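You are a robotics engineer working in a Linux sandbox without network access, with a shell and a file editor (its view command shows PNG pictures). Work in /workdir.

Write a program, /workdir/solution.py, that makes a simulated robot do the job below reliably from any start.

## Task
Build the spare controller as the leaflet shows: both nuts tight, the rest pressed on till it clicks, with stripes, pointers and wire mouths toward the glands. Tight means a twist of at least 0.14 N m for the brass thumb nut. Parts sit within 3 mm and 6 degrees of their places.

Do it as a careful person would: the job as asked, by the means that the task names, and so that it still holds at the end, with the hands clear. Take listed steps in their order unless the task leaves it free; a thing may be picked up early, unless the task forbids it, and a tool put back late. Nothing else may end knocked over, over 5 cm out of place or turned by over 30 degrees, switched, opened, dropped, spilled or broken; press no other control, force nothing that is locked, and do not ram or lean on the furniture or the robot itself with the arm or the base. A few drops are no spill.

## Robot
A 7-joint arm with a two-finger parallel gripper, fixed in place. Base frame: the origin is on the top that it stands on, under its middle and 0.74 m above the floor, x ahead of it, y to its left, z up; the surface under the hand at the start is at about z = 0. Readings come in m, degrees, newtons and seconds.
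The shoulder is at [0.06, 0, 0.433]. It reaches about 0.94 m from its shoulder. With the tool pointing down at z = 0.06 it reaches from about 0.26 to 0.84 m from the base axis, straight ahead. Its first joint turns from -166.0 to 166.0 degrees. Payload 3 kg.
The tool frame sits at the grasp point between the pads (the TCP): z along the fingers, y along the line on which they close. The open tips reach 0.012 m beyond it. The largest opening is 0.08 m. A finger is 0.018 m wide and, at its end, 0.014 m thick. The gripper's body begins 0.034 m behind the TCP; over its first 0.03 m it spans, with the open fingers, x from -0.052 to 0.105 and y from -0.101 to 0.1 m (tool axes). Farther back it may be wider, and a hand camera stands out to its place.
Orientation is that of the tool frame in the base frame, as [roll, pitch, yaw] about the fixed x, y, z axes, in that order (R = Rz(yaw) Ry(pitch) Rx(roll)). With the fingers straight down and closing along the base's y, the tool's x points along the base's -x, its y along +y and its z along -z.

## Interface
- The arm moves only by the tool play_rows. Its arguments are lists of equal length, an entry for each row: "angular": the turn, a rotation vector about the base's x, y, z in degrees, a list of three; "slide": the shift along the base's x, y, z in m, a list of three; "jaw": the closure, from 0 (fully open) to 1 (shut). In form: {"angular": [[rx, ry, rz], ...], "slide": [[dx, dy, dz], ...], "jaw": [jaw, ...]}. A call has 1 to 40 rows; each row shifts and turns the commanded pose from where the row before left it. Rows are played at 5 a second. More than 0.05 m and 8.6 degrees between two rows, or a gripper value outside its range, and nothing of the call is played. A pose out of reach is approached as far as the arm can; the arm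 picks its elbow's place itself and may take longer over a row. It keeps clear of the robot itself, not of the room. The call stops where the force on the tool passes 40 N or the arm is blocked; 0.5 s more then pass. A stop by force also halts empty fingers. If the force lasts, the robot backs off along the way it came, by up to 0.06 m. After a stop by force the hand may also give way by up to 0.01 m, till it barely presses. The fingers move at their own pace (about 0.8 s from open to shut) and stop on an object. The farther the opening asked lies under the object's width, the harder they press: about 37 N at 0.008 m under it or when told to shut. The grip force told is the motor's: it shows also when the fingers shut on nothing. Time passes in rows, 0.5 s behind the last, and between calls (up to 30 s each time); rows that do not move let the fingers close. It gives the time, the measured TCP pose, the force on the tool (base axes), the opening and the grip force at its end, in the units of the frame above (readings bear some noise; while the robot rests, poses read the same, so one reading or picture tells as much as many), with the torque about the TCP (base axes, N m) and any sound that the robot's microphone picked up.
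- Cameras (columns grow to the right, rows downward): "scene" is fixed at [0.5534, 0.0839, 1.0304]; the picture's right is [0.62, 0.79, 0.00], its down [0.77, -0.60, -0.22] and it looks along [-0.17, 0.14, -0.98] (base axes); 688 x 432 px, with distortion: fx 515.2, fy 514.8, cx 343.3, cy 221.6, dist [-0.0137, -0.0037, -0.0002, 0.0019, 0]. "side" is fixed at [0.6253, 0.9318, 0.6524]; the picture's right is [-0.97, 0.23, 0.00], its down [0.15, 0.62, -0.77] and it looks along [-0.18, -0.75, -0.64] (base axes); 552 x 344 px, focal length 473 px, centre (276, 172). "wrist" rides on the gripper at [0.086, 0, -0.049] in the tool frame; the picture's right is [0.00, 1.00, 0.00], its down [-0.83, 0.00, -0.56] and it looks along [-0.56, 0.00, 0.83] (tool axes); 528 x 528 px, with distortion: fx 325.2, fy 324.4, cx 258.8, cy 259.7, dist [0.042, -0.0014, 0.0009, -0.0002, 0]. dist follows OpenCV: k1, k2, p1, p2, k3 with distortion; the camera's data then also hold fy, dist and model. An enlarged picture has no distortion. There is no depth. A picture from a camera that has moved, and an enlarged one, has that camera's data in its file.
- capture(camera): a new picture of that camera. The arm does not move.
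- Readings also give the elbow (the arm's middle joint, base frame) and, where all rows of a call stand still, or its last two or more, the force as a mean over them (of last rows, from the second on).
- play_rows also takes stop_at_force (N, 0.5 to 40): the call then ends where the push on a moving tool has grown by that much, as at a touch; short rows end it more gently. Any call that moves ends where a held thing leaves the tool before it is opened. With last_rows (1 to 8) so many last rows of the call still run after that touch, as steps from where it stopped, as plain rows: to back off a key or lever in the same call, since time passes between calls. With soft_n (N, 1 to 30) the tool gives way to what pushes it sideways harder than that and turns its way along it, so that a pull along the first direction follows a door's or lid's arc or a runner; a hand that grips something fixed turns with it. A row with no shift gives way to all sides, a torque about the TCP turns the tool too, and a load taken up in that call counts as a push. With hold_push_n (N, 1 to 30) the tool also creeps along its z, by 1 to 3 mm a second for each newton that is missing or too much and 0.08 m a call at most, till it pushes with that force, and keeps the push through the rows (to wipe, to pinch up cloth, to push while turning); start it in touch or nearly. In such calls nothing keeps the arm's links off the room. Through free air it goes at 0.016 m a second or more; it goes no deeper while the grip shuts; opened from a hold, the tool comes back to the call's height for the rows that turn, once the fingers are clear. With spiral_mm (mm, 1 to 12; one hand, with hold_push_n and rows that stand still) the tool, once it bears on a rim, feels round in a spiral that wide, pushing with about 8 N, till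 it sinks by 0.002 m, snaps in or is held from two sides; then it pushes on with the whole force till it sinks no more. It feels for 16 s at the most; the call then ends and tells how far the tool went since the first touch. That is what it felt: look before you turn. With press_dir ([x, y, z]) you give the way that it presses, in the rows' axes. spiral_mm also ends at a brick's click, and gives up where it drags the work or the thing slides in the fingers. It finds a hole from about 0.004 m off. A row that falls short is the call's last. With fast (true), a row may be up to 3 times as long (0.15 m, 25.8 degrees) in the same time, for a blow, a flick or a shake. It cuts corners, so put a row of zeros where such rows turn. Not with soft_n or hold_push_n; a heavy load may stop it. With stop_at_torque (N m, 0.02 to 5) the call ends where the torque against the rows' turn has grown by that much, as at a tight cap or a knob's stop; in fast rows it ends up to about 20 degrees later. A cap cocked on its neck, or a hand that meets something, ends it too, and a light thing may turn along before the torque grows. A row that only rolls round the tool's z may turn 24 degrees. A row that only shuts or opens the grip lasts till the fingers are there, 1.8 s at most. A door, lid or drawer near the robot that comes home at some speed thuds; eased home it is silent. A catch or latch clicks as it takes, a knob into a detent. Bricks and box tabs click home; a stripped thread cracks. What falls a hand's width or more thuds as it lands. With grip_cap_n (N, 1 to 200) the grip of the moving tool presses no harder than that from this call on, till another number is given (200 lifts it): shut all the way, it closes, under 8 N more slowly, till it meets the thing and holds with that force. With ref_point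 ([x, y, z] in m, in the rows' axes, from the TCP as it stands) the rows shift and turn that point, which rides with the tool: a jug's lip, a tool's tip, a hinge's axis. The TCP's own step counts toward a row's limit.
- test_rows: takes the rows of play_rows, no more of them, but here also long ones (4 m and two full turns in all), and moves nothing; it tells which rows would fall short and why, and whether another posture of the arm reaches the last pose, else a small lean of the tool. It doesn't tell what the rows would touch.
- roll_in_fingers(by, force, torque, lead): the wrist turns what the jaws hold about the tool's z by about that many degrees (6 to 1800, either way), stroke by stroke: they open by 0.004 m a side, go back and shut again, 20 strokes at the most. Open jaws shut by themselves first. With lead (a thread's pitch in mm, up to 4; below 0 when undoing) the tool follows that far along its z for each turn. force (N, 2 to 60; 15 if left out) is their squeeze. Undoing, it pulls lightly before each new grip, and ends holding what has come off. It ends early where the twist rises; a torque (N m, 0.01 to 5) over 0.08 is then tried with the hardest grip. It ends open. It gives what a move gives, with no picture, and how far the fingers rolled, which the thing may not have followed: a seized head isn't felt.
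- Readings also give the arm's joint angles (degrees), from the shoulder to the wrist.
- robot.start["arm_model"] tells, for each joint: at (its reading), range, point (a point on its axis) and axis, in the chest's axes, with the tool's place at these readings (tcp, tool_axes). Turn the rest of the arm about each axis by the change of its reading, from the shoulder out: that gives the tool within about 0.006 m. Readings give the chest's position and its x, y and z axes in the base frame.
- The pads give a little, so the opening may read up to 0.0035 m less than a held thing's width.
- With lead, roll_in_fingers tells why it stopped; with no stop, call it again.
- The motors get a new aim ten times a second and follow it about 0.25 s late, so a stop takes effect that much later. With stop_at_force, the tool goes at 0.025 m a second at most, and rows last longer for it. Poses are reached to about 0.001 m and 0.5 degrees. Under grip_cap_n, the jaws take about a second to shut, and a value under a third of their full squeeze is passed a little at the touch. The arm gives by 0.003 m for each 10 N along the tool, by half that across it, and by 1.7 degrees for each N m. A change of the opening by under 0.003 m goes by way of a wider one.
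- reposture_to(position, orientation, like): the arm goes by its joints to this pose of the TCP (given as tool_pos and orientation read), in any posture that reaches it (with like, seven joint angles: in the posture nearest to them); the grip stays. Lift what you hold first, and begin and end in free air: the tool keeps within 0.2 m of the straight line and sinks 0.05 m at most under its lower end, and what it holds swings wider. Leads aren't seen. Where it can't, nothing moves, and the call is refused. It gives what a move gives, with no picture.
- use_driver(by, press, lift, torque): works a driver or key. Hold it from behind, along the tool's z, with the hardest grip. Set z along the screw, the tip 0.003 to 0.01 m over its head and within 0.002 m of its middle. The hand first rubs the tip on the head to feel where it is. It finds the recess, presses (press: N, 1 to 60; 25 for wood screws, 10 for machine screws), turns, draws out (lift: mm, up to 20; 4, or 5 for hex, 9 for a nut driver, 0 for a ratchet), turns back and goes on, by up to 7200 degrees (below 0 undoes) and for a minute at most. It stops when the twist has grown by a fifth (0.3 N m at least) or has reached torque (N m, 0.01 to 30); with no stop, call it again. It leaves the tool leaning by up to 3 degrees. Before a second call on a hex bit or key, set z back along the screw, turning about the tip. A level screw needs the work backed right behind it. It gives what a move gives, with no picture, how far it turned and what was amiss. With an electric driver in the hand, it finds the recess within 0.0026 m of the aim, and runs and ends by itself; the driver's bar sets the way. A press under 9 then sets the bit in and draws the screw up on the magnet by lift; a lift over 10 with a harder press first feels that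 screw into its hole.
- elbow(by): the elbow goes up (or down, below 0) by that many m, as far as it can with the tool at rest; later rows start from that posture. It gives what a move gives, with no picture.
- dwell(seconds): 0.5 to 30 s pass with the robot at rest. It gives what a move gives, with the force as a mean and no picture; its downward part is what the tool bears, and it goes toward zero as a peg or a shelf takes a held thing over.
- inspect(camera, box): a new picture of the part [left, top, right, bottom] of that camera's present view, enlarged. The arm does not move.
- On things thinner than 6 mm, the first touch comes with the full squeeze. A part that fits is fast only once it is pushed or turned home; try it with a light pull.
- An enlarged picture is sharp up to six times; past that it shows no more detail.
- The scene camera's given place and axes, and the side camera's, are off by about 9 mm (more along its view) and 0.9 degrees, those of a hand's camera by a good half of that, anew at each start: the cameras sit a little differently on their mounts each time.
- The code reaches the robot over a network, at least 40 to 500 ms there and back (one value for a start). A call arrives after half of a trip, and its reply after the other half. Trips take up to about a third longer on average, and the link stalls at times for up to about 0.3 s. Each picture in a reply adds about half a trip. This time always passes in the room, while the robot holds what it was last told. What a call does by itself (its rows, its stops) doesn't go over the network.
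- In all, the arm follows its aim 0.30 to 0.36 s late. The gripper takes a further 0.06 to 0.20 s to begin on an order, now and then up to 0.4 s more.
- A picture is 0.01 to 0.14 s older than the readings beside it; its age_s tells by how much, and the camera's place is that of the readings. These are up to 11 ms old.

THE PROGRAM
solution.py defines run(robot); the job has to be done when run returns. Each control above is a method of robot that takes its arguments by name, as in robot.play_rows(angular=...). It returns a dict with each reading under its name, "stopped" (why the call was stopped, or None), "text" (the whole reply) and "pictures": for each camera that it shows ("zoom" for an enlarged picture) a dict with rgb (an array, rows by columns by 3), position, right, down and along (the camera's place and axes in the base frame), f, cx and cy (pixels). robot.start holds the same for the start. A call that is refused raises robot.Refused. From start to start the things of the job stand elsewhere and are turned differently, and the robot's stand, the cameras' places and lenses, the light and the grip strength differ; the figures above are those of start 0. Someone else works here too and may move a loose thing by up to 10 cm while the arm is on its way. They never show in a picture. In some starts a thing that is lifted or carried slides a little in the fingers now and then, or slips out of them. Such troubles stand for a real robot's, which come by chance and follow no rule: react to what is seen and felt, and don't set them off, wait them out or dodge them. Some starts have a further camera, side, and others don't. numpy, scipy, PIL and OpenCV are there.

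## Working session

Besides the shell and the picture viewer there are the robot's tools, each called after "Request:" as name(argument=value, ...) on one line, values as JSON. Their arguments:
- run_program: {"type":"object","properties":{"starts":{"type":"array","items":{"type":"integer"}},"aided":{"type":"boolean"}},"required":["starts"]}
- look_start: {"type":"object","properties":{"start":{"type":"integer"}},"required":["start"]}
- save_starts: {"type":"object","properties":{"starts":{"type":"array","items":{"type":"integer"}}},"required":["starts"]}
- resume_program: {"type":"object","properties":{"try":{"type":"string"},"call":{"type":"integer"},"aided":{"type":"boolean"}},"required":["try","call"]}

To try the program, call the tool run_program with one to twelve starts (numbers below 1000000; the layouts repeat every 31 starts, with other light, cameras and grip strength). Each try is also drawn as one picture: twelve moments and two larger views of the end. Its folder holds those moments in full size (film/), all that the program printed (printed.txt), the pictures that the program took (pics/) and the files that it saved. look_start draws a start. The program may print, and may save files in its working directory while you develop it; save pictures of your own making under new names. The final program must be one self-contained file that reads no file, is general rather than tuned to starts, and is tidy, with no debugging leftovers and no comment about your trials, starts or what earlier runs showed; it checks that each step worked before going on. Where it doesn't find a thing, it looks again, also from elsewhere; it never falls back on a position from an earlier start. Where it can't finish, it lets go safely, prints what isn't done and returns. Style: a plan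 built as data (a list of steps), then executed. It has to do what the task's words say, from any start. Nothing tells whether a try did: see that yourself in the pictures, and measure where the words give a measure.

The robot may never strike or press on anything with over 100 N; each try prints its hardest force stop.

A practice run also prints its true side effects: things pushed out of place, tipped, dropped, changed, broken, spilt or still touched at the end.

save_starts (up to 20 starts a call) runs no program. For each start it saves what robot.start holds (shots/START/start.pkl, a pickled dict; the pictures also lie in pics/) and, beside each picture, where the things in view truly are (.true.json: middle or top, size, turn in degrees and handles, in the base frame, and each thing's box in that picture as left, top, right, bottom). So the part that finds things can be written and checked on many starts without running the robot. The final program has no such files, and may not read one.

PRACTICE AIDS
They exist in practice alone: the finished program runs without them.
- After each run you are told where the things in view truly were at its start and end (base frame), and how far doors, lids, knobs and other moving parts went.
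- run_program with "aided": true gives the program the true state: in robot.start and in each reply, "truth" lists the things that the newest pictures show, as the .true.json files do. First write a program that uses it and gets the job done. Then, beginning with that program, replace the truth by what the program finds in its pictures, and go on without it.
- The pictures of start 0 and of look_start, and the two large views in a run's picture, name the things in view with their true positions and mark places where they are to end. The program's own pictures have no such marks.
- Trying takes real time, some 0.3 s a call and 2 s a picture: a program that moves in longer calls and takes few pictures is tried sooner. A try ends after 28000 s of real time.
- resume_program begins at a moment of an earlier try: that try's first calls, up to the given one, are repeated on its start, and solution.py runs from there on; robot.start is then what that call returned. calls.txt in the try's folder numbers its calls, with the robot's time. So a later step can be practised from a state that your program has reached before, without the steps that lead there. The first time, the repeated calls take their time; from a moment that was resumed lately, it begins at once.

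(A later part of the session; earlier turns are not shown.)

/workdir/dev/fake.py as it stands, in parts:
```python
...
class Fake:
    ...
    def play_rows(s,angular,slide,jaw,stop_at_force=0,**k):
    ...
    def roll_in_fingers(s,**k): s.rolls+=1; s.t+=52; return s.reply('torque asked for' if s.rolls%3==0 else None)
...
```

```bash
cd /workdir; dev/st 026_start95 "both capac" | grep -v -e 'pick 1 {g' -e 'let_go' -e repost | cut -c1-190
```

```text
>> STEP both capacitors 1382
>> grasp capacitor [773. 136. 11.] 3.7 lean 90 w 22 bite 8.8 spare 6.0 
>> grasp capacitor [479. -17. 11.] 2.4 lean 90 w 22 bite 7.3 spare 6.0 
>> confirm capacitor [-0.5 -0.3 0. -0. -0. -0.4] 0.37 1.65 err [0.3 0.4 0.1] yaw -0 tilt 90/90
330 1401 pick 16 {s4} [476.6 -11.8 17.8] t4 F[-0.6, -0.4, -0.1] w33.5 
>> move swivel
>> hold capacitor moved [ 0.1 0.3 -1.5 -5.6 -0.5 -0.1] 0.44 lean 91 err [0.6 0.3 1.2] yaw -1 tilt 51/50
>> move swivel
>> hold capacitor moved [-0.2 0. 0.1 0.2 -0.1 -0.1] 0.48 lean 91 err [-0.1 1. 1.2] yaw -1 tilt 50/50
>> move swivel
339 1422 swivel/come_down 16 {s5} [287.8 286. 38.4] t40 F[0.1, 0.3, 0.7] w20.4 stopped in row 16: F
342 1427 swivel 1 {g4} [287.2 286.4 35.4] t41 F[-0.3, -0.4, 1.8] w21.6 
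343 1434 swivel 26 {s10} [306.7 285. 53.5] t0 F[1.0, -0.3, -0.2] w21.2 
344 1435 swivel 1 {g200} [306.7 285. 53.4] t0 F[0.4, 0.0, 0.3] w20.4 
345 1438 swivel 6 [305.9 284.7 113.3] t0 F[-0.1, -0.1, -0.1] w20.4 
>> hold capacitor moved [ 7.8 -0. 1. -0.2 -11.8 4.8] 0.57 lean 12 err [-0.3 0.1 1. ] yaw 5 tilt 12/12
>> move seat
>> hold capacitor moved [ 0. -0. -0. -0.8 -0.1 4. ] 0.57 lean 12 err [ 0.2 -0.3 1.5] yaw 1 tilt 0/0
>> move swivel
>> hold capacitor moved [ 0. -0. -0. -0. -0. 0.2] 0.59 lean 12 err [ 0.2 -0.9 1. ] yaw 0 tilt 12/12
>> move swivel
351 1456 swivel/come_down 17 {s5} [482.6 211.9 52.5] t0 F[-0.4, -0.4, -0.2] w20.4 
352 1458 swivel 1 {g4} [482.5 211.9 52.4] t0 F[-0.1, 0.5, -0.5] w21.3 
353 1463 swivel 21 {s10} [481.9 220.8 53.5] t0 F[0.4, -0.2, -0.3] w21.3 
354 1465 swivel 1 {g200} [481.9 220.6 53.5] t0 F[-0.5, 0.1, -0.3] w20.3 
355 1467 swivel 5 [482.6 219.9 114.3] t0 F[0.7, 0.4, 0.1] w20.3 
>> hold capacitor moved [ 3.9 -0. -0.9 0.3 16.7 2.4] 0.55 lean -17 err [ 0.1 -0.4 1.1] yaw -2 tilt 17/17
>> move seat
>> hold capacitor moved [-0.1 -0. 0. 21.8 1.4 68.8] 0.47 lean -18 err [ 0.4 -0.8 0.3] yaw -74 tilt 2/0
>> move seat
>> hold capacitor moved [ 0.2 0.2 -0.1 -24.4 -0. -75.1] 0.38 lean -18 err [0.9 0.9 1.1] yaw 5 tilt 0/1
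>> move seat
>> hold capacitor moved [ -0.2 -0.1 0.1 46.3 -0.4 141.1] 0.46 lean -18 err [ 0.7 -0.5 1.1] yaw -144 tilt 0/1
>> move seat
>> hold capacitor moved [ 0.4 0.1 -0.3 -5.1 0.2 -15.8] 0.4 lean -18 err [-0.3 1.5 1.3] yaw -127 tilt 0/1
>> move seat
>> hold capacitor moved [ -0.3 0. 0.1 -41.7 0.8 -125.4] 0.41 lean -18 err [-0.5 1.1 0.5] yaw 5 tilt 0/2
>> move seat
>> hold capacitor moved [ -0.1 -0.1 0.2 47.5 -0.8 143. ] 0.47 lean -18 err [ 0.7 -0. 0.3] yaw -146 tilt 0/1
>> move seat
>> hold capacitor moved [ 0.3 0.1 -0.2 -4.1 -0. -12.5] 0.41 lean -18 err [-0.8 1.2 0.4] yaw -132 tilt 0/1
>> move seat
>> hold capacitor moved [ 0.2 -0. -0.1 -43.6 0.6 -131.2] 0.41 lean -18 err [0.3 1.4 1.3] yaw 6 tilt 0/1
378 1536 set_down 14 {s4} [480.6 -29.3 23.8] t45 F[-0.2, 0.6, -0.9] w20.3 
379 1539 set_down 15 {s2.5} [480.7 -29. 17.4] t45 F[0.5, -0.5, 1.7] w20.3 stopped in row 10: F
>> study black [464. -29. 19.] capacitor [464. -28. 11.] t90 err [-0.4 0.6 0.2] yaw -0 tilt 90/90 like 1.88 sup 0.55
>> grasp capacitor [773. 136. 11.] 3.7 lean 90 w 22 bite 8.8 spare 6.0 
>> grasp capacitor [464. -28. 11.] 2.7 lean 90 w 22 bite 7.3 spare 6.0 
>> confirm capacitor [0.3 0.2 0. 0. 0. 0.1] 0.52 1.8 err [-0.1 0.9 0.2] yaw 0 tilt 90/90
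394 1578 pick 16 {s4} [460.9 -27.2 18. ] t5 F[0.0, -0.8, 0.3] w34.7 
>> move swivel
>> hold capacitor moved [ 0.6 0.3 -0.7 -1.4 -0.4 -0. ] 0.56 lean 90 err [-0.6 -0.1 1.3] yaw -1 tilt 65/65
>> move swivel
401 1596 swivel/come_down 17 {s5} [482.7 198.7 25.2] t25 F[-0.2, 0.1, -0.3] w20.3 
402 1598 swivel 1 {g4} [482.7 198.7 25.1] t25 F[-0.5, -0.3, -1.1] w21.0 
403 1604 swivel 23 {s10} [482.8 212.9 46.2] t0 F[0.4, -0.9, -0.4] w21.0 
404 1606 swivel 1 {g200} [482.8 212.9 46.1] t0 F[0.2, -0.3, 0.1] w20.4 
405 1608 swivel 6 [481.4 212.8 106. ] t0 F[-0.1, 0.3, -0.5] w20.4 
>> hold capacitor moved [ 8.6 0.1 4.8 -0.1 -17.5 0.7] 0.56 lean 18 err [ 0.1 -1.1 0.3] yaw 3 tilt 18/18
>> move seat
>> hold capacitor moved [-0.1 0. 0. -1.1 0.1 3.1] 0.52 lean 17 err [-0.5 0.6 1.6] yaw -0 tilt 0/0
>> move seat
409 1620 enter/come_down 14 {s5} [384.5 314.6 56.3] t18 F[-0.1, 0.3, -0.5] w20.4 
412 1624 press_in/enter 13 {s4} [384.3 316.1 55. ] t17 F[-0.4, -0.5, -1.0] w20.4 stopped in row 4: F
413 1634 press_in/enter 3 {SPIRAL 10 4} [383.5 316.6 48. ] t18 F[0.1, 0.4, 0.8] w20.4 went: [-0.0012, 0.0003, -0.0047] | heard: snap | SANK
>> enter capacitor True [-1. 0.4 1.8 -0.1 0.4 0.5]
414 1638 press_in 14 {s24} [384.6 316.4 46.9] t18 F[-0.2, -0.7, 0.3] w20.4 stopped in row 12: F
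>> seated capacitor 2 True [ 0.5 0.3 0.4 -0.1 0.2 0.3] 0.54 1.03 err [ 0. 0.4 -0.3] yaw 0 tilt 0/0 click
>> grasp capacitor [773. 136. 11.] 7.0 lean 90 w 22 bite 8.8 spare 6.0 
>> confirm capacitor [-0.7 -0.1 0. 0. -0. -0. ] 0.55 0.95 err [-0.1 0.8 0.6] yaw 0 tilt 90/90
429 1671 pick 16 {s4} [762.6 136. 15.3] t0 F[1.2, -0.1, -0.9] w34.5 
>> move swivel
>> hold capacitor moved [ 0.5 0.2 -0.8 0.5 -0.3 0.3] 0.57 lean 90 err [-0.6 0.1 1.4] yaw -1 tilt 50/50
>> move swivel
435 1687 swivel/come_down 17 {s5} [337.1 193. 39.7] t40 F[-0.1, -0.9, -0.5] w20.5 
437 1690 swivel 1 {g4} [337.4 191.8 39.5] t40 F[-0.3, 0.4, -1.5] w21.3 
438 1696 swivel 26 {s10} [336.9 219.9 56.7] t0 F[-0.1, 0.6, 0.6] w21.3 
439 1698 swivel 1 {g200} [336.9 219.7 56.7] t0 F[-0.1, 0.2, -0.2] w20.4 
440 1700 swivel 5 [336.1 219.2 116.6] t0 F[0.2, -0.5, -0.6] w20.4 
>> hold capacitor moved [ 2.8 0. 0.2 -3.5 7.8 -47.5] 0.51 lean -8 err [-0.3 -0.6 0.6] yaw 33 tilt 8/8
>> move holder
>> flat short holder 0.5 err [0.5 0.3 0. ] yaw 0 tilt 0/0
>> move holder
>> hold capacitor moved [ 0.1 0. 0. -0.1 -0.1 0.4] 0.46 lean -8 err [1. 0.1 0.5] yaw 33 tilt 0/0
>> move holder
453 1729 enter/come_down 14 {s5} [594.7 350. 52.9] t8 F[-0.3, -0.3, 0.3] w20.4 
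454 1732 enter 13 {s4} [595.3 349.8 50.7] t8 F[-0.2, 0.7, 1.3] w20.4 stopped in row 7: F
455 1749 enter 3 {SPIRAL 10 4} [595.6 350. 50.6] t8 F[-0.6, -2.9, 8.4] w20.4 went: [0.0, -0.0004, -0.0001]
>> enter capacitor False [ 1. 0.1 7.9 -0.3 0. -0.8]
456 1751 5 [594.5 350.5 76.5] t8 F[0.4, 0.3, -0.7] w20.4 
>> move holder
>> hold capacitor moved [-0. -0. -0.1 0.1 -0.1 0.5] 0.46 lean -8 err [0.8 0.2 1.2] yaw 32 tilt 0/0
>> move holder
460 1759 enter/come_down 14 {s5} [593.3 350.4 50.7] t8 F[-0.2, 0.5, 0.0] w20.4 
463 1764 enter 13 {s4} [595.7 350.1 50.7] t8 F[0.0, -0.3, 0.6] w20.4 stopped in row 5: F
464 1782 enter 3 {SPIRAL 10 4} [595.5 350.5 50.5] t8 F[-1.5, 0.1, 8.5] w20.4 went: [-0.0001, 0.0003, -0.0001]
>> enter capacitor False [ 0.9 0.6 7.9 0.1 -0.1 -0.3]
465 1784 5 [595.1 349. 76.8] t8 F[-0.5, -0.1, -0.8] w20.4 
>> move holder
>> hold capacitor moved [-0. 0. -0. 13. 0. 94.9] 0.53 lean -8 err [0.9 1.1 1.5] yaw -63 tilt 0/0
>> move seat
>> hold capacitor moved [ 0.3 -0. -0.1 -0.2 0. -1.1] 0.44 lean -8 err [-1.1 1.1 0.9] yaw -63 tilt 0/0
>> move seat
472 1803 enter/come_down 14 {s5} [405.6 317.5 62.6] t8 F[0.0, 1.1, 0.9] w20.4 stopped in row 14: F
475 1808 press_in/enter 13 {s4} [407.6 318.5 62.6] t8 F[0.6, -0.6, 1.4] w20.4 stopped in row 6: F
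476 1826 press_in/enter 3 {SPIRAL 10 4} [409.2 311.4 60.7] t8 F[2.4, 6.7, 5.7] w20.4 went: [0.0013, -0.007, -0.0017]
>> enter capacitor False [ 2.1 -6.8 6.2 0.7 -0.6 -0.6]
477 1828 5 [406.8 307.3 87.3] t8 F[-0.3, -0.1, -0.7] w20.4 
>> move holder
481 1840 set_down 14 {s4} [464.4 -12.1 33.1] t45 F[-0.2, -0.7, -1.0] w20.4 
482 1843 set_down 15 {s2.5} [464.4 -12.5 24.8] t45 F[-0.6, -0.5, 1.8] w20.4 stopped in row 10: F
>> study black [455. -12. 19.] capacitor [457. -12. 12.] t90 err [-0.6 0.4 0.6] yaw 0 tilt 90/90 like 1.69 sup 0.47
>> grasp capacitor [457. -12. 12.] 7.5 lean 90 w 22 bite 8.8 spare 6.0 
>> confirm capacitor [ 0.8 0.2 0. -0. -0. 0. ] 0.48 1.56 err [0.2 0.6 0.6] yaw 0 tilt 90/90
498 1882 pick 17 {s4} [460.7 -11.3 14.9] t3 F[-0.7, -0.6, 1.1] w33.5 
>> move swivel
>> hold capacitor moved [-0.1 0.3 -0.5 -1.1 -0.4 -0. ] 0.47 lean 90 err [-0.4 -0. 1.6] yaw -0 tilt 66/65
>> move swivel
504 1897 swivel/come_down 17 {s5} [534.9 244.8 26.1] t25 F[-0.3, -0.5, 0.4] w20.2 
505 1898 swivel 1 {g4} [534.8 244.8 25.9] t25 F[0.5, -0.3, -0.5] w21.0 
506 1904 swivel 23 {s10} [510.7 244.7 49.3] t0 F[-1.1, -0.7, -0.6] w21.2 
507 1906 swivel 1 {g200} [510.8 244.7 49.2] t0 F[0.5, -0.7, 0.0] w20.6 
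508 1908 swivel 5 [509.8 244.6 110.5] t0 F[0.3, -0.7, -0.6] w20.6 
>> hold capacitor moved [ 5.5 0. 0.2 -0.3 -7.2 3.9] 0.6 lean 7 err [ 0.8 -0.7 1.1] yaw -0 tilt 7/7
>> move holder
>> flat short holder 0.51 err [0.5 0.4 0. ] yaw -0 tilt 0/0
>> move holder
>> hold capacitor moved [-0.1 0. 0.1 -0.1 -0. 0. ] 0.58 lean 7 err [-0. -0.6 1.1] yaw -0 tilt 0/0
>> move holder
520 1933 enter/come_down 14 {s5} [597.5 358. 46. ] t7 F[0.5, -0.8, 0.1] w20.6 
521 1937 enter 13 {s4} [597. 359.1 37.5] t7 F[-0.4, -0.9, 3.7] w20.6 
>> enter capacitor True [-0.2 1. 1.3 0.1 -0.1 -0.2]
>> study black [595. 353. 32.] capacitor [596. 354. 31.] t0 err [-0.2 0.5 -0.3] yaw -0 tilt 0/0 like 1.36 sup 0.49
>> grasp capacitor [596. 354. 31.] 0.1 lean 0 w 22 bite 7.5 spare 6.0 
>> confirm capacitor [ 0.5 0.3 0. 0. -0. 0.2] 0.54 1.62 err [ 0.3 0.8 -0.3] yaw 0 tilt 0/0
538 1981 pick 16 {s4} [593.7 355.2 46.4] t0 F[0.3, 0.0, 0.5] w33.5 
>> move seat
>> hold capacitor moved [ 0.9 0.4 -0.8 -0.4 0.2 1.2] 0.52 lean -0 err [ 0.8 -0.8 0.8] yaw 1 tilt 0/0
>> move seat
545 1996 enter/come_down 14 {s5} [404.5 319.6 66.8] t1 F[0.4, -0.1, -0.6] w20.9 
548 2001 press_in/enter 13 {s4} [403. 321.2 65.4] t0 F[-0.5, -1.0, 0.2] w20.9 stopped in row 6: F
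549 2010 press_in/enter 3 {SPIRAL 10 4} [401.8 320.4 58.9] t1 F[0.3, -0.2, 0.9] w20.9 went: [-0.0015, -0.0006, -0.0054] | heard: snap | SANK
>> enter capacitor True [-1.6 -0.8 1.5 0.3 -0.5 1. ]
550 2014 press_in 14 {s24} [403.9 320.1 57.5] t1 F[3.2, -0.3, 0.4] w21.3 stopped in row 13: F
551 2015 press_in/relax 3 [403.9 320.1 57.5] t1 F[2.6, 0.5, 0.9] w21.0 
>> seated capacitor 2 True [ 0.3 0.2 -0.2 -0.2 -0.2 0. ] 0.52 1.45 err [-0.2 0.4 0.2] yaw -0 tilt 0/0 click
>> STEP relay 2029
```

```bash
cd /workdir; cat > dev/sq <<'E'
#!/bin/sh
# sq RUN step : very condensed
dev/st $1 "$2" | grep -v -e 'pick 1 {g' -e 'let_go' -e repost -e 'swivel 1 {g200' -e ' swivel [56] ' -e '/relax' -e 'come_down .*w[0-9.]* *$' -e '>> move seat' -e '>> move swivel' -e 'pick 1[67] {s4}.*w[0-9.]* *$' -e 'set_down 1[34] {s4}' -e ' screw ' -e 'STEP' | sed -e 's/ F\[[^]]*\]//' -e 's/stopped in row/sr/' | cut -c1-170
E
chmod +x dev/sq; dev/sq 026_start97 "both capac"; dev/sq 026_start97 "fuse";  dev/sq 026_start97 "two-way"
```

```text
>> grasp capacitor [455. 176. 11.] 2.3 lean 90 w 22 bite 7.3 spare 6.0 
>> grasp capacitor [464. 65. 11.] 3.7 lean 90 w 22 bite 8.8 spare 6.0 
>> confirm capacitor [-0.5 -0.1 0. -0. -0. -0.1] 0.42 1.39 err [-0.1 -1.3 0.3] yaw 0 tilt 90/90
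>> hold capacitor moved [ 0.7 -1.2 -1. 5.9 -0.2 -0.4] 0.42 lean 90 err [ 0.4 -0.9 0.8] yaw 1 tilt 50/50
338 1611 swivel 1 {g4} [237.4 323.7 38.8] t40 w21.5 
339 1617 swivel 28 {s10} [260.4 323.9 57.6] t1 w21.2 
>> hold capacitor moved [ 3.3 -0.2 1. 0.4 -2.1 -9.2] 0.4 lean 2 err [-0.8 -0.4 0. ] yaw 0 tilt 2/2
>> hold capacitor moved [ 0.1 -0. -0. 0. 0.2 -0.4] 0.42 lean 2 err [-0.7 1.4 0.3] yaw 1 tilt 0/0
347 1638 press_in/enter 13 {s4} [324.1 313.6 64.5] t2 w20.7 sr 5: F
348 1646 press_in/enter 3 {SPIRAL 10 4} [322.6 314.4 57.4] t2 w20.7 went: [-0.0017, 0.0006, -0.0069] | heard: snap | SANK
>> enter capacitor True [-1.3 1.3 0.7 0.3 -0.1 0. ]
349 1649 press_in 13 {s24} [323. 315.4 56.4] t2 w20.5 sr 12: F
>> seated capacitor 2 True [ 0.2 0.6 0.5 -0.3 0.4 -0.3] 0.45 0.86 err [ 0.8 -0.8 -0.2] yaw -0 tilt 1/1 click
>> grasp capacitor [464. 65. 11.] 7.0 lean 90 w 22 bite 8.8 spare 6.0 
>> confirm capacitor [ 0.1 -0.1 0. 0. 0. 0. ] 0.47 0.93 err [ 1. -1.1 0.1] yaw 0 tilt 90/90
>> hold capacitor moved [-1.4 -1.1 -1.8 11.8 0.5 -0.5] 0.35 lean 89 err [0.8 0.9 0.1] yaw 1 tilt 50/49
372 1701 swivel 1 {g4} [287.5 188. 40. ] t39 w21.2 
373 1707 swivel 28 {s10} [287.2 214.9 57. ] t0 w21.1 
>> hold capacitor moved [ 1.5 -0.2 0.6 -1.4 4.9 -37.7] 0.39 lean -5 err [1.1 0.4 0.6] yaw 34 tilt 5/5
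>> hold capacitor moved [ 0.3 -0. -0.2 0.1 -0.2 0.7] 0.38 lean -5 err [-0.5 0.6 0.4] yaw 34 tilt 0/0
381 1726 press_in/enter 13 {s4} [360.3 316.9 62.9] t5 w20.7 sr 6: F
382 1742 press_in/enter 3 {SPIRAL 10 4} [358.1 325.7 60.5] t6 w20.8 went: [-0.0019, 0.0087, -0.0023]
>> enter capacitor False [-1.3 9.2 5.4 -0.3 0.8 -2.5]
383 1744 5 [359. 326.2 88.1] t6 w20.8 
>> hold capacitor moved [-1.2 0. -2.1 0.7 -6.5 33.8] 0.37 lean 2 err [-0.9 1.3 0.6] yaw 0 tilt 7/7
>> move holder
>> flat short holder 0.46 err [ 1. -1. 0.] yaw 0 tilt 0/0
>> move holder
>> hold capacitor moved [-0.4 0. 0.3 0. 0.1 -2.3] 0.37 lean 2 err [ 1.3 -0.2 0.8] yaw 3 tilt 0/0
>> move holder
398 1776 enter 13 {s4} [544.1 348.6 42. ] t2 w20.8 sr 13: F
>> enter capacitor True [-0.1 0.8 0.6 0.1 0. -0.1]
>> study black [546. 350. 32.] capacitor [546. 349. 31.] t0 err [ 1.5 -0.9 -0.5] yaw -0 tilt 0/0 like 1.31 sup 0.37
>> grasp capacitor [546. 349. 31.] 0.1 lean -0 w 22 bite 7.5 spare 6.0 
>> confirm capacitor [-1. -0. 0. 0. 0. 0.7] 0.49 1.72 err [ 0.5 -0.9 -0.5] yaw 0 tilt 0/0
>> hold capacitor moved [ 0.2 -1.3 -0.4 -0.1 0.3 -2.5] 0.41 lean -0 err [0.8 0.9 0.6] yaw 3 tilt 0/0
423 1833 press_in/enter 13 {s4} [352.9 318.3 65.2] t0 w21.1 sr 6: F
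424 1843 press_in/enter 3 {SPIRAL 10 4} [355. 317.7 58. ] t1 w21.1 went: [0.0021, -0.0009, -0.007] | heard: snap | SANK
>> enter capacitor True [ 1.8 -0.1 0.3 0.5 -0.3 -3.6]
425 1846 press_in 13 {s24} [354.2 319.4 55.6] t1 w21.1 
>> seated capacitor 2 True [ 0.3 -0. 0. 0.6 0.7 0.4] 0.41 1.01 err [ 1. -0.7 -0.6] yaw 0 tilt 1/1 click
>> grasp fuse [708. 259. 8.] 15.7 lean 104 w 29 bite 2.9 spare 2.3 
>> confirm fuse [-0.6 -0.3 0. -0. -0. -0. ] 0.61 2.14 err [-0.4 -1.2 -0.2] yaw 0 tilt 74/73
>> hold fuse moved [-2.2 -0.6 0.3 0.6 0.3 -0.4] 0.33 lean 104 err [ 0.5 0.5 -1. ] yaw -0 tilt 65/65
487 1984 swivel 1 {g4} [432.3 195.8 41.6] t39 w28.7 
488 1988 swivel 28 {s10} [433. 223.3 61. ] t17 w20.7 sr 21: the held thing left the tool; the commanded pose is now the measured one
>> fuse: the fuse has slipped out of the fingers
>> study yellow [431. 194. 13.] fuse [432. 194. 4.] t90 err [ 0.3 -1.3 0.1] yaw 0 tilt 90/89 like 2.04 sup 0.48
>> grasp fuse [432. 194. 4.] 6.8 lean 90 w 29 bite 7.3 spare 6.0 
>> confirm fuse [ 0.7 0.6 0. -0. 0. -0. ] 0.56 2.08 err [ 0.9 -0.7 0.1] yaw 0 tilt 90/89
>> hold fuse moved [-0.9 -0.6 -1.5 0.1 2.1 -0.3] 0.37 lean 88 err [ 1.1 -0.2 1.2] yaw 0 tilt 63/64
>> hold fuse moved [-1.5 -0.6 2.2 -0.1 2.9 -0.1] 0.51 lean 85 err [ 1.8 0.9 -0.1] yaw 0 tilt 47/47
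540 2092 swivel 1 {g4} [432.4 197.4 40.6] t35 w28.9 
541 2098 swivel 28 {s10} [432.5 215.4 54.5] t0 w28.9 
>> hold fuse moved [ 2.5 -0.2 1.7 0.4 -3.5 -0.3] 0.5 lean 4 err [1.2 1. 0.6] yaw 1 tilt 3/2
>> hold fuse moved [ 0.3 -0.1 -0.2 -0. -0. -0. ] 0.51 lean 4 err [ 1.4 -0. 1.2] yaw 0 tilt 0/2
550 2113 press_in/enter 13 {s4} [399.2 284.6 63.3] t3 w28.2 sr 5: F
551 2130 press_in/enter 3 {SPIRAL 10 4} [398.4 285.7 54.7] t4 w28.2 went: [-0.0005, -0.0001, -0.0067] | heard: snap | SANK
>> enter fuse True [ 0.3 -0.1 -0.5 -0.4 0.4 0.2]
552 2134 press_in 12 {s24} [398.6 285.8 54.3] t4 w28.2 sr 11: F
>> seated fuse 2 True [-0.3 -0. 0.7 1.5 0. 0.2] 0.54 1.93 err [ 0.2 -0.6 0.5] yaw 0 tilt 1/1 click
>> grasp 2-way plug [411. 145. 16.] 1.2 lean 0 w 14 bite 8.8 spare 6.0 
>> confirm 2-way plug [-0.4 -0. -0. 0. -0. -1. ] 0.54 2.06 err [ 0.7 -0.7 0.1] yaw -0 tilt 0/0
>> two-way plug: the 2-way plug has slipped out of the fingers
>> study green [410. 143. 13.] 2-way plug [411. 145. 16.] t0 err [ 1.2 -0.4 0.3] yaw 1 tilt 0/0 like 1.98 sup 0.42
>> grasp 2-way plug [411. 145. 16.] 1.2 lean 0 w 14 bite 8.8 spare 6.0 
>> confirm 2-way plug [-0.5 0.1 -0. 0. -0. -1.2] 0.55 2.06 err [ 0.7 -0.3 0.3] yaw -0 tilt 0/0
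>> hold 2-way plug moved [-1.8 -1. 0.8 0. -0.1 -0.1] 0.37 lean 0 err [-2.7 1.5 -1.1] yaw 0 tilt 0/0
611 2270 press_in/enter 13 {s4} [312.5 246.7 51.1] t0 w13.3 sr 6: F
612 2281 press_in/enter 3 {SPIRAL 10 4} [308.7 248.5 44.6] t0 w13.3 went: [-0.0037, 0.0019, -0.0065] | heard: snap | SANK
>> enter 2-way plug True [-3.6 1.9 -0. 0.2 -0.2 -0.2]
613 2284 press_in 12 {s24} [309.1 248.7 43.5] t0 w13.3 sr 11: F
>> seated 2-way plug 2 True [-0.1 0.3 -0.1 -0.3 0.3 0. ] 0.5 2.16 err [ 0.4 -1. -0.2] yaw 0 tilt 0/0 click
```

```bash
cd /workdir; for st in "board onto" "both capac" "fuse" "two-way" "three-way" "four-way" "both knobs" "last"; do dev/sq 026_start99 "$st" | grep -v -e confirm -e 'swivel 1 {g4' ; done | cut -c1-150
```

```text
>> grasp 3-way plug [355. 419. 23.] 0.0 lean -0 w 24 bite 7.3 spare 6.0 
>> move table
128 339 set_down 15 {s2.5} [106. 493.9 29.3] t0 w22.7 sr 11: F
>> study green [106. 494. 16.] 3-way plug [106. 494. 16.] t0 err [-0. 0.6 0.4] yaw -0 tilt 0/0 like 1.92 sup 0.42
>> flat circuit board 0.5 err [-0.1 1.1 -0. ] yaw -0 tilt 0/0
>> grasp circuit board [231. 664. 13.] 0.0 lean 0 w 18 bite 8.8 spare 6.0 
>> hold circuit board moved [ 1.1 0.7 0.3 0.1 -0. -0. ] 0.37 lean 0 err [-0.8 -1.8 -0.2] yaw 0 tilt 0/0
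159 404 enter 20 {s4} [337.7 443. 55.9] t0 w17.8 sr 7: F
160 410 enter 3 {SPIRAL 10 4} [336.1 441.9 41.5] t2 w17.8 went: [-0.0011, -0.0012, -0.0142] | SANK
>> enter circuit board True [-0. -1.3 -0.5 -2. 0.6 0. ]
>> seated circuit board 3 True [ 0.6 0.6 -0. 0.1 -0.1 -0. ] 0.39 2.09 err [ 0. 0.6 -0. ] yaw -0 tilt 0/0 
>> grasp capacitor [464. 340. 10.] 22.7 lean 120 w 39 bite 4.4 spare 6.0 ROUGH
>> grasp capacitor [219. 237. 11.] 19.8 lean 90 w 34 bite 8.8 spare 11.0 ROUGH
>> move table
266 1088 set_down 21 {s2.5} [ 4.7 450.8 13.1] t0 w40.9 sr 17: F
>> study black [ 5. 451. 11.] capacitor [ 5. 448. 10.] t90 err [-0.1 0.7 -0.6] yaw -0 tilt 90/90 like 1.79 sup 0.44
>> grasp capacitor [464. 340. 10.] 22.7 lean 120 w 39 bite 4.4 spare 6.0 ROUGH
>> grasp capacitor [ 5. 448. 10.] 2.6 lean 90 w 22 bite 7.3 spare 6.0 
>> hold capacitor moved [ 1.5 0.7 -0.4 -2.4 -0.7 0.1] 0.41 lean 91 err [-0.6 -0.7 0.3] yaw 1 tilt 51/50
>> hold capacitor moved [-0. 0.1 0. -0.2 -0. -0.1] 0.43 lean 91 err [-0.9 -0.7 0.5] yaw 1 tilt 65/64
292 1153 swivel 25 {s10} [294. 339.4 46. ] t0 w21.1 
>> hold capacitor moved [ 9.1 -0. 3.9 -0.3 -11.3 1.9] 0.48 lean 11 err [-1.3 -1.2 -0.2] yaw 0 tilt 11/11
>> hold capacitor moved [ 0.1 -0. -0. 0.4 -0. -1.7] 0.48 lean 11 err [2.2 0.4 0.8] yaw 2 tilt 0/0
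301 1172 press_in/enter 13 {s4} [360.6 470.5 54.3] t12 w20.5 sr 5: F
302 1185 press_in/enter 3 {SPIRAL 10 4} [361.4 470.7 46.4] t12 w20.5 went: [0.0008, -0.0004, -0.0067] | heard: snap | SANK
>> enter capacitor True [ 1.6 -0.1 0.4 0.5 0. -0.1]
303 1188 press_in 13 {s24} [362.4 471.1 45.7] t12 w20.5 
>> seated capacitor 2 True [ 0.1 0. 0. -0.1 0.3 0.1] 0.5 1.3 err [-0. 0.4 -0.9] yaw 0 tilt 0/0 click
>> grasp capacitor [464. 340. 10.] 22.7 lean 120 w 39 bite 4.4 spare 6.0 ROUGH
>> move table
326 1238 set_down 21 {s2.5} [ 88.3 384.2 18.3] t30 w41.4 sr 17: F
>> study black [ 88. 382. 11.] capacitor [ 90. 383. 10.] t90 err [-0.2 0.7 -0.5] yaw -0 tilt 90/90 like 1.98 sup 0.48
>> grasp capacitor [ 90. 383. 10.] 2.7 lean 90 w 22 bite 7.3 spare 6.0 
>> hold capacitor moved [ 3.1 0.6 9. -1.1 11.4 0.2] 0.39 lean 79 err [-0.8 -1.1 1.1] yaw 2 tilt 38/38
>> hold capacitor moved [-0.1 0.1 0.1 -0.6 -0. -0. ] 0.41 lean 79 err [-0.2 -1.2 0.2] yaw 1 tilt 50/50
355 1301 swivel 22 {s10} [294.1 344.7 68.7] t0 w21.2 
>> hold capacitor moved [ 2.9 0.2 1.5 -0.4 -3. 3.5] 0.41 lean 3 err [-0.8 -1. -0.5] yaw -1 tilt 3/3
>> hold capacitor moved [-0. 0. 0.1 -0.1 -0. -0.9] 0.46 lean 3 err [ 1. 1.3 -0.3] yaw -0 tilt 0/0
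363 1320 press_in/enter 13 {s4} [364. 434.7 75.5] t3 w20.3 sr 7: F
364 1325 press_in/enter 3 {SPIRAL 10 4} [364.5 433.4 69.4] t4 w20.3 went: [0.0004, -0.0016, -0.0059] | SANK
>> enter capacitor True [ 0.4 -1.3 1.1 0.4 -0.3 0.1]
365 1329 press_in 14 {s24} [365.7 435.6 65.4] t4 w20.3 heard: snap
>> seated capacitor 2 True [ 0.3 -0.3 0. 0.8 0.2 0. ] 0.46 1.41 err [ 0.2 0.9 -0.9] yaw -0 tilt 1/1 click
>> grasp fuse [220. 496. 5.] 18.6 lean 90 w 21 bite 0.0 spare 11.0 ROUGH
>> move table
548 1736 set_down 21 {s2.5} [ 33.6 582.4 12.6] t0 w27.9 sr 16: F
>> study yellow [ 33. 582. 5.] fuse [ 34. 587. 5.] t90 err [0. 1.3 0.6] yaw 0 tilt 90/89 like 1.97 sup 0.47
>> grasp fuse [ 34. 587. 5.] 6.3 lean 90 w 29 bite 7.3 spare 6.0 
>> hold fuse moved [-1.6 0.3 1.3 -0.1 0.2 0.2] 0.39 lean 90 err [-0.1 -0.3 -0.8] yaw 0 tilt 50/49
572 1792 swivel 28 {s10} [295. 343.9 55. ] t0 w28.8 
>> hold fuse moved [ 3.6 0.5 1.4 -0.4 -0.8 0.1] 0.49 lean 1 err [-1.3 -0.7 0. ] yaw -0 tilt 1/1
>> hold fuse moved [-0.3 0. 0.2 -0.2 0. -0.1] 0.43 lean 1 err [ 1. -0.7 -0.4] yaw -1 tilt 0/0
580 1809 press_in/enter 13 {s4} [329.8 404.1 61. ] t1 w28.2 sr 8: F
581 1824 press_in/enter 3 {SPIRAL 10 4} [331.1 401.4 54. ] t1 w28.2 went: [0.0012, -0.0026, -0.0066] | heard: snap | SANK
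>> enter fuse True [ 1. -2.8 -0.8 0.1 -0.1 0.6]
582 1827 press_in 12 {s24} [331.2 401.4 53.9] t1 w28.2 sr 11: F
>> seated fuse 2 True [ 0.4 -0.4 0.8 2. -0.2 0.1] 0.57 1.92 err [0.3 0.9 0.2] yaw 0 tilt 2/2 click
>> grasp 2-way plug [191. 429. 16.] 0.0 lean 0 w 16 bite 7.3 spare 6.0 
>> hold 2-way plug moved [-0.8 0.4 1.1 0. -1.8 0.1] 0.4 lean 2 err [-1. -0.2 -0.6] yaw -0 tilt 2/0
606 1880 press_in/enter 13 {s4} [299.6 492.6 52.2] t2 w15.2 sr 8: F
607 1885 press_in/enter 3 {SPIRAL 10 4} [298.3 489.8 50.6] t3 w15.2 went: [-0.0011, -0.003, -0.0012] | SANK
>> enter 2-way plug True [-0.5 -2.1 4.2 0.9 -0.8 0.1]
608 1889 press_in 17 {s24} [298.6 490.9 44.8] t3 w15.2 heard: snap
>> seated 2-way plug 2 True [ 0.3 -0.2 0.2 -0.1 -0.2 0.2] 0.45 2.08 err [ 0.2 0.3 -0.2] yaw 0 tilt 0/0 click
>> grasp 3-way plug [106. 494. 16.] 0.0 lean -0 w 14 bite 7.3 spare 6.0 
>> hold 3-way plug moved [-0.5 0.6 0.2 0.3 0.5 0.4] 0.39 lean -1 err [-0.5 -0.7 -0.6] yaw -0 tilt 0/1
636 1941 press_in/enter 13 {s4} [299.3 452.2 53.1] t1 w13.3 sr 6: F
637 1948 press_in/enter 3 {SPIRAL 10 4} [299.3 449.7 49.9] t2 w13.3 went: [-0.0002, -0.0027, -0.0024] | SANK
>> enter 3-way plug True [-0.3 -2.3 3.7 1.8 -0.1 0. ]
638 1952 press_in 16 {s24} [299.4 450.8 45.6] t2 w13.3 heard: snap | sr 16: F
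>> seated 3-way plug 2 True [ 0.3 0.3 0.4 0.2 -0.2 0.7] 0.44 2.11 err [ 0.2 0.7 -0.1] yaw 1 tilt 0/0 click
>> grasp 4-way plug [230. 325. 15.] 1.2 lean -0 w 14 bite 8.8 spare 6.0 
>> hold 4-way plug moved [ 1.3 0.7 0.2 0.3 -0.2 0.2] 0.43 lean 0 err [ 0.8 0. -0.9] yaw -0 tilt 0/0
660 1998 press_in/enter 13 {s4} [299.1 408.8 49.6] t1 w13.1 sr 7: F
661 2014 press_in/enter 3 {SPIRAL 10 4} [299.2 407.1 46.3] t2 w13.0 went: [0.0001, -0.0016, -0.0026] | SANK
>> enter 4-way plug True [ 1.1 -1.4 2.9 1.7 0.4 -0.2]
662 2017 press_in 15 {s24} [299.3 407.7 43.2] t2 w13.0 heard: snap | sr 14: F
>> seated 4-way plug 2 True [0.3 0.3 0.2 0.4 0.2 0.1] 0.47 2.14 err [ 0.2 0.8 -0.4] yaw 0 tilt 0/1 click
>> grasp knob [464. 421. 9.] 2.4 lean -0 w 16 bite 7.5 spare 6.0 
>> hold knob moved [ 1. 0.6 -0.2 0.2 1.4 0.2] 0.38 lean -1 err [0.4 1.1 0.5] yaw -0 tilt 2/0
686 2066 press_in/enter 15 {s4} [368. 378.6 45.4] t2 w15.1 sr 12: F
>> enter knob True [ 0.3 0.3 3.9 0.1 -0.6 -0.2]
687 2070 press_in 16 {s24} [368.2 379.5 38.7] t1 w15.3 heard: snap
>> seated knob 2 True [ 0.6 0.5 0.4 -0.3 -1.4 1.2] 0.49 2.01 err [ 0.2 0.9 -0. ] yaw 0 tilt 1/0 click
>> study black [448. 726. 13.] knob [450. 728. 9.] t0 err [-0.1 0.7 -0.1] yaw -1 tilt 0/0 like 2.01 sup 0.4
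>> grasp knob [450. 728. 9.] 15.2 lean 30 w 16 bite 7.5 spare 6.0 
>> move table
756 2204 set_down 15 {s2.5} [117.5 528.2 16.4] t30 w15.3 sr 10: F
>> study black [118. 530. 9.] knob [117. 531. 9.] t0 err [-0.2 0.5 -0.1] yaw 0 tilt 0/0 like 1.60 sup 0.43
>> grasp knob [117. 531. 9.] 0.3 lean -0 w 16 bite 7.5 spare 6.0 
>> hold knob moved [1.6 0.7 0.1 0.1 0.3 2.2] 0.41 lean -0 err [-1.5 -0.7 0.5] yaw -2 tilt 0/0
781 2259 press_in/enter 15 {s4} [371.4 410.3 49.7] t0 w14.8 sr 6: F
782 2262 press_in/enter 3 {SPIRAL 10 4} [370.9 409.1 40. ] t0 w14.8 went: [-0.0004, -0.0008, -0.0082] | heard: snap | SANK
>> enter knob True [-1.2 -1.3 0.3 -0.1 0.1 -0.1]
783 2265 press_in 13 {s24} [371.6 410. 38.4] t0 w14.8 heard: pop | sr 13: F
788 2273 press_with_tips 1 {g200} [368.3 407.9 115.8] t0 w0.0 
791 2284 press_with_tips 30 {s32} [369. 407. 55.5] t0 w0.0 heard: snap | sr 29: F
792 2287 press_with_tips 10 [368.4 406. 116.8] t0 w0.0 
>> seated knob 2 True [ 0. 0.5 0.6 0.8 -1.2 -0.1] 0.47 1.57 err [-0.3 0.8 0.2] yaw -0 tilt 2/0 click
>> TIME LIMIT
>> end 204 pictures 2725 s real 247 s cpu 468 MB
```

```bash
cd /workdir; dev/sq 026_start95 "board onto" | cut -c1-150; echo; dev/sq 026_start93 "board onto" | cut -c1-150;  dev/sq 026_start93 "both nuts" | grep -v -e confirm -e 'enter' | cut -c1-130; dev/sq 026_start95 "fuse" | cut -c1-150; dev/sq 026_start95 "find the" | cut -c1-150
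```

```text
>> grasp capacitor [464. 304. 19.] 1.5 lean 90 w 22 bite 4.4 spare 6.0 
>> confirm capacitor [-0.6 0.2 0. -0. -0. -0.1] 0.42 2.01 err [-0.6 1. -0.3] yaw 0 tilt 90/90
>> move table
180 514 set_down 15 {s2.5} [483.6 -24.4 20.7] t0 w20.2 sr 11: F
>> study black [479. -17. 11.] capacitor [479. -17. 11.] t90 err [0.7 0.6 0.1] yaw 0 tilt 90/90 like 1.52 sup 0.46
>> flat circuit board 0.55 err [0.4 0.7 0. ] yaw -0 tilt 0/0
>> grasp circuit board [477. 137. 13.] 0.0 lean 0 w 18 bite 8.8 spare 6.0 
>> confirm circuit board [-0.2 -0.3 0. 0. -0. -0. ] 0.47 2.21 err [0.2 0.4 0. ] yaw -0 tilt 0/0
>> board onto the studs: the circuit board wasn't caught by the fingers
>> flat circuit board 0.39 err [-0. 0.7 -0. ] yaw -0 tilt 0/0
>> study brass [535. 263. 13.] thumb nut [533. 263. 9.] t0 err [ 0.3 0.6 -0.7] yaw 0 tilt 0/0 like 1.56 sup 0.4
>> flat circuit board 0.57 err [-0.4 0.6 0. ] yaw -0 tilt 0/0
>> grasp circuit board [460. 61. 13.] 0.0 lean 0 w 18 bite 8.8 spare 6.0 
>> confirm circuit board [-0.4 -0.1 0. 0. -0. -0. ] 0.51 2.18 err [-0.7 0.5 0. ] yaw -0 tilt 0/0
>> hold circuit board moved [ 0.2 0.4 -0.8 -0.2 -0.2 0. ] 0.41 lean 0 err [ 0.3 -0.6 1. ] yaw 0 tilt 1/0
238 654 enter 20 {s4} [409.9 286.7 42.2] t0 w17.9 sr 20: F
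>> enter circuit board True [ 0.5 -0.2 0.8 -0.1 0.1 -0. ]
>> seated circuit board 3 True [ 0.4 0.7 0.3 0.2 -0.1 0. ] 0.45 2.18 err [0.9 0.2 0.3] yaw -0 tilt 0/0 

>> grasp 3-way plug [554. 210. 24.] 0.0 lean -0 w 24 bite 7.3 spare 6.0 
>> confirm 3-way plug [-0. 0.1 0. -0. 0. 0.2] 0.57 1.96 err [-0.2 -1. 0. ] yaw 0 tilt 0/0
>> move table
128 348 set_down 15 {s2.5} [308.3 335.6 28.5] t0 w22.9 sr 11: F
>> study green [308. 338. 16.] 3-way plug [308. 338. 16.] t0 err [-0.4 -1.4 -0.1] yaw 1 tilt 0/0 like 2.04 sup 0.47
>> flat circuit board 0.52 err [-0.6 -0.2 -0. ] yaw 0 tilt 0/0
>> grasp circuit board [530. 401. 13.] 0.0 lean -0 w 18 bite 8.8 spare 6.0 
>> confirm circuit board [-0.2 -0.8 -0. 0. 0. 0.1] 0.49 2.11 err [-0.9 -1. -0. ] yaw 0 tilt 0/0
>> board onto the studs: the circuit board has slipped out of the fingers
>> flat circuit board 0.29 err [-0.4 -0.2 -0.5] yaw -0 tilt 0/0
>> flat circuit board 0.44 err [-0.3 -0.1 -0.1] yaw -0 tilt 0/0
>> grasp circuit board [551. 261. 39.] 0.0 lean -0 w 18 bite 8.8 spare 6.0 
>> confirm circuit board [ 0. -0.6 0. 0. -0. 0. ] 0.48 2.16 err [-0.3 -0.7 -0.1] yaw -0 tilt 0/0
>> hold circuit board moved [-0.1 -0.7 -0.4 -0.1 -0. 0.1] 0.37 lean -0 err [-0.8 -1.4 0.2] yaw -0 tilt 0/0
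180 464 enter 20 {s4} [547.8 213.6 42.1] t0 w17.7 sr 20: F
>> enter circuit board True [ 0.3 -0.9 0.3 -0. -0.1 0.1]
>> seated circuit board 3 True [ 0.6 -0.3 -0.3 -0. 0.1 0.1] 0.44 2.2 err [-0.9 -0.4 -0.3] yaw 0 tilt 0/0 
>> grasp thumb nut [708. 275. 9.] 1.4 lean -0 w 19 bite 7.5 spare 6.0 
>> grasp thumb nut [445. 285. 9.] 1.4 lean -0 w 19 bite 7.3 spare 6.0 
>> both nuts tight: the thumb nut has slipped out of the fingers
>> study brass [679. 254. 13.] thumb nut [676. 255. 9.] t90 err [-0.5 -0.9 0.3] yaw 0 tilt 90/90 like 1.62 sup 0.33
>> grasp thumb nut [445. 285. 9.] 1.4 lean -0 w 19 bite 7.3 spare 6.0 
>> grasp thumb nut [676. 255. 9.] 18.3 lean 90 w 20 bite 8.8 spare 6.0 ROUGH
>> hold thumb nut moved [ 0.9 -0.5 -0.8 -0.2 0.4 0. ] 0.45 lean -0 err [-0.7 -1.2 1.3] yaw 0 tilt 0/0
>> seated thumb nut 2 True [-0.8 -0.3 1. -1.8 -0.6 -1.5] 0.39 1.29 err [-0.5 -1.4 1.3] yaw 0 tilt 2/0 
>> grasp thumb nut [676. 255. 9.] 18.3 lean 90 w 20 bite 8.8 spare 6.0 ROUGH
>> move table
262 964 set_down 21 {s2.5} [345.5 419.5 13.2] t0 w19.0 sr 17: F
>> study brass [345. 420. 9.] thumb nut [346. 420. 9.] t90 err [-0.1 -1. 0. ] yaw 0 tilt 90/90 like 1.84 sup 0.37
>> grasp thumb nut [346. 420. 9.] 18.0 lean -90 w 19 bite 8.8 spare 6.0 ROUGH
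>> move table
286 1019 set_down 21 {s2.5} [340.3 423.4 13.1] t0 w19.0 sr 18: F
>> study brass [340. 424. 9.] thumb nut [341. 424. 10.] t90 err [-0.2 -1.3 0.5] yaw 0 tilt 90/90 like 1.72 sup 0.36
>> grasp thumb nut [341. 424. 10.] 18.0 lean 90 w 19 bite 8.8 spare 6.0 ROUGH
>> move table
309 1068 set_down 21 {s2.5} [335.1 424.6 12.4] t0 w18.8 sr 17: F
>> study brass [335. 425. 10.] thumb nut [336. 424. 9.] t90 err [-0.3 -1.6 -0.1] yaw 0 tilt 90/90 like 1.69 sup 0.33
>> grasp thumb nut [336. 424. 9.] 18.1 lean -90 w 19 bite 8.8 spare 6.0 ROUGH
>> move table
332 1119 set_down 21 {s2.5} [335.1 428.9 14.2] t0 w18.0 sr 18: F
>> study brass [335. 429. 9.] thumb nut [334. 428. 9.] t90 err [-0.6 -0.6 0.3] yaw 0 tilt 90/90 like 1.56 sup 0.4
>> grasp thumb nut [334. 428. 9.] 18.0 lean -90 w 19 bite 8.8 spare 6.0 ROUGH
>> move table
355 1170 set_down 21 {s2.5} [350.1 433.2 13.5] t0 w17.9 sr 17: F
>> study brass [350. 433. 9.] thumb nut [350. 433. 9.] t90 err [-0.4 -0.1 -0. ] yaw 0 tilt 90/90 like 1.38 sup 0.4
>> grasp thumb nut [350. 433. 9.] 18.1 lean -90 w 19 bite 8.8 spare 6.0 ROUGH
>> move table
377 1220 set_down 21 {s2.5} [344.5 434.2 13.6] t0 w18.2 sr 18: F
>> study brass [345. 434. 9.] thumb nut [344. 434. 9.] t90 err [-0.2 -0.2 0.1] yaw 0 tilt 90/90 like 1.55 sup 0.4
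>> grasp thumb nut [344. 434. 9.] 18.2 lean -90 w 19 bite 8.8 spare 6.0 ROUGH
>> both nuts tight: the thumb nut isn't where it was expected
>> study brass [298. 408. 13.] thumb nut [298. 407. 8.] t70 err [ 0.3 -1. -0.5] yaw 0 tilt 70/70 like 1.75 sup 0.34
>> grasp thumb nut [298. 407. 8.] 16.0 lean 40 w 19 bite 7.3 spare 6.0 
>> move table
466 1408 set_down 15 {s2.5} [299.3 431.6 20.3] t39 w17.6 sr 10: F
>> study brass [297. 427. 10.] thumb nut [296. 427. 10.] t0 err [-0.7 -0.2 -0.4] yaw 0 tilt 0/0 like 1.52 sup 0.37
>> grasp thumb nut [296. 427. 10.] 1.4 lean -0 w 19 bite 7.3 spare 6.0 
>> hold thumb nut moved [ 0. -0.5 -0.4 -0.2 0.9 0. ] 0.32 lean -1 err [-0.7 -0.9 0.7] yaw 0 tilt 1/0
>> seated thumb nut 2 True [-0.6 0.2 0.7 0.2 -0.8 0.6] 0.4 1.37 err [-0.2 -0.8 0.7] yaw 0 tilt 1/0 
>> grasp fuse [201. 212. 4.] 21.1 lean 75 w 22 bite 0.0 spare 11.0 ROUGH
>> confirm fuse [-0.3 0. 0. -0. -0. -0.3] 0.55 2.07 err [0.1 0.9 0.4] yaw -0 tilt 90/89
>> move table
607 2162 set_down 21 {s2.5} [472.9 -22.7 15.1] t15 w27.6 sr 18: F
>> study yellow [469. -23. 5.] fuse [468. -26. 4.] t90 err [0.9 1.1 0.5] yaw -0 tilt 90/89 like 1.97 sup 0.51
>> grasp fuse [468. -26. 4.] 6.4 lean 90 w 29 bite 7.3 spare 6.0 
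>> confirm fuse [-0.3 -0.3 0. -0. 0. 0.1] 0.58 2.08 err [0.7 0.8 0.5] yaw -0 tilt 90/89
>> hold fuse moved [ 1.2 0.4 -1.4 0.2 2.5 -0. ] 0.5 lean 87 err [-0.4 -0.3 1.4] yaw -1 tilt 62/63
631 2218 swivel 1 {g4} [481.8 198.3 30. ] t23 w28.9 
632 2224 swivel 24 {s10} [483. 221.7 53.6] t0 w28.9 
>> hold fuse moved [ 4.7 -0.1 2.7 0.2 8.1 -0.1] 0.58 lean -8 err [ 0.1 -0.4 1.3] yaw 0 tilt 8/10
>> hold fuse moved [ 0.1 -0. 0. 0. 0. -0. ] 0.52 lean -8 err [-0.1 -0.2 1.3] yaw 0 tilt 0/1
639 2237 press_in/enter 13 {s4} [449.8 291.1 63.8] t8 w28.0 sr 6: F
640 2253 press_in/enter 3 {SPIRAL 10 4} [447.1 293.9 57.7] t8 w28.0 went: [-0.002, 0.0028, -0.0052] | SANK
>> enter fuse True [-1.8 2.1 1.6 -0.6 -0.2 0.1]
641 2256 press_in 14 {s24} [448.4 294. 55.3] t8 w28.0 heard: snap | sr 14: F
>> seated fuse 2 True [ 0.4 0.3 0.6 -1.7 -0.1 0.1] 0.59 1.57 err [-0.1 0.7 0.5] yaw 0 tilt 2/2 click
>> calibrate 0.19 [ 1.7 -4.8 -1.2 -0.5 -0.6 0.6] -0.0
>> flat circuit board 0.32 err [0.3 0.8 0. ] yaw -0 tilt 0/0
>> flat long holder 0.39 err [-0. 0.6 0. ] yaw -0 tilt 0/0
>> flat short holder 0.36 err [0.3 0.8 0. ] yaw 0 tilt 0/0
>> study black [465. 297. 13.] capacitor [464. 304. 19.] t90 err [ 0. 0.8 -0.3] yaw 0 tilt 90/90 like 2.08 sup 0.43
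>> study black [216. 381. 4.] knob [215. 383. 9.] t0 err [0.1 1.3 0.2] yaw -0 tilt 0/0 like 1.10 sup 0.48
>> study black [267. 339. 4.] knob [266. 339. 9.] t0 err [0.3 1.2 0.2] yaw -1 tilt 0/0 like 1.68 sup 0.48
>> study black [768. 141. 4.] capacitor [773. 136. 11.] t90 err [0.6 0.9 0.6] yaw 0 tilt 90/90 like 1.68 sup 0.52
>> study orange [597. 78. 13.] relay [595. 76. 9.] t90 err [0.5 1.1 0. ] yaw 0 tilt 90/90 like 2.13 sup 0.51
>> study yellow [204. 213. 4.] fuse [201. 212. 4.] t90 err [0.4 0.9 0.4] yaw 0 tilt 90/89 like 1.94 sup 0.47
>> study green [606. 219. 13.] 3-way plug [606. 215. 7.] t90 err [-0.2 0.2 -0.2] yaw -0 tilt 90/90 like 2.14 sup 0.4
>> study green [645. 198. 13.] 4-way plug [641. 199. 16.] t0 err [-0. 0.2 0.2] yaw 0 tilt 0/0 like 2.06 sup 0.49
>> study green [675. 462. 22.] 2-way plug [677. 464. 16.] t0 err [-0.3 1.1 0.2] yaw 0 tilt 0/0 like 2.07 sup 0.4
>> study brass [516. 387. 13.] thumb nut [515. 387. 10.] t0 err [ 0.4 0.1 -0.3] yaw 0 tilt 0/0 like 1.89 sup 0.42
>> stock lacking ['thumb nut'] 487 MB
```

```bash
cd /workdir; cat > solution.py <<'E'
import numpy as np
BORING=('t','tool_pos','orientation','contact_force','ft_torque','gripper_width','grasp_force','joint angles','elbow','chest position','chest axes','stops so far',"joints allow a turn about the tool's z of",'mean force')
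def run(robot):
    S={'r':robot.start}
    def nut():
        r=robot.capture(camera='wrist'); T=[t for t in r['truth'] if 'nut' in t['name'] and abs(t['centre'][0]-.624)<.01]
        return T and (T[0]['centre'][2],T[0]['yaw'],T[0]['tilt'])
    def show(w,r,look=True):
        S['r']=r; print(w,round(r['t']),np.round(np.array(r['tool_pos'])*1000,1),'w',r['gripper_width'],'T',r['ft_torque'][2],'J7',r['joint angles'][6],' | '.join(l for l in r['text'].split('\n') if l.split(':')[0] not in BORING),nut() if look else '')
    def to(z): 
        d=z/1000-S['r']['tool_pos'][2]; show(f'to {z}',robot.play_rows(angular=[[0,0,0]]*3,slide=[[0,0,d/2]]*2+[[0,0,0]],jaw=[1-30/80]*3),False)
    def roll(**k):
        r=robot.roll_in_fingers(**k); show(str(k),r); return r['stopped']
    print(robot.start['text']); r=robot.capture(camera='wrist'); print([t for t in r['truth'] if 'nut' in t['name']])
    to(42.5)
    for i in range(2): roll(by=720,lead=1,torque=.2); to(42)
    for i in range(8):
        if roll(by=240,lead=1,torque=.2): break
        to(41)
    to(40.5); roll(by=240,lead=1,torque=.2)
    to(40.5); roll(by=240,lead=1,torque=.3)
    to(43.5); roll(by=240,lead=1,torque=.3)
    to(40.5); roll(by=-240,lead=-1,torque=1,force=40)
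    to(41); roll(by=480,lead=1,torque=.2,force=40)
    to(40.5); roll(by=-240,lead=-1,torque=1,force=40)
    to(41); roll(by=480,torque=.2)
E
```

```text
(no output)
```

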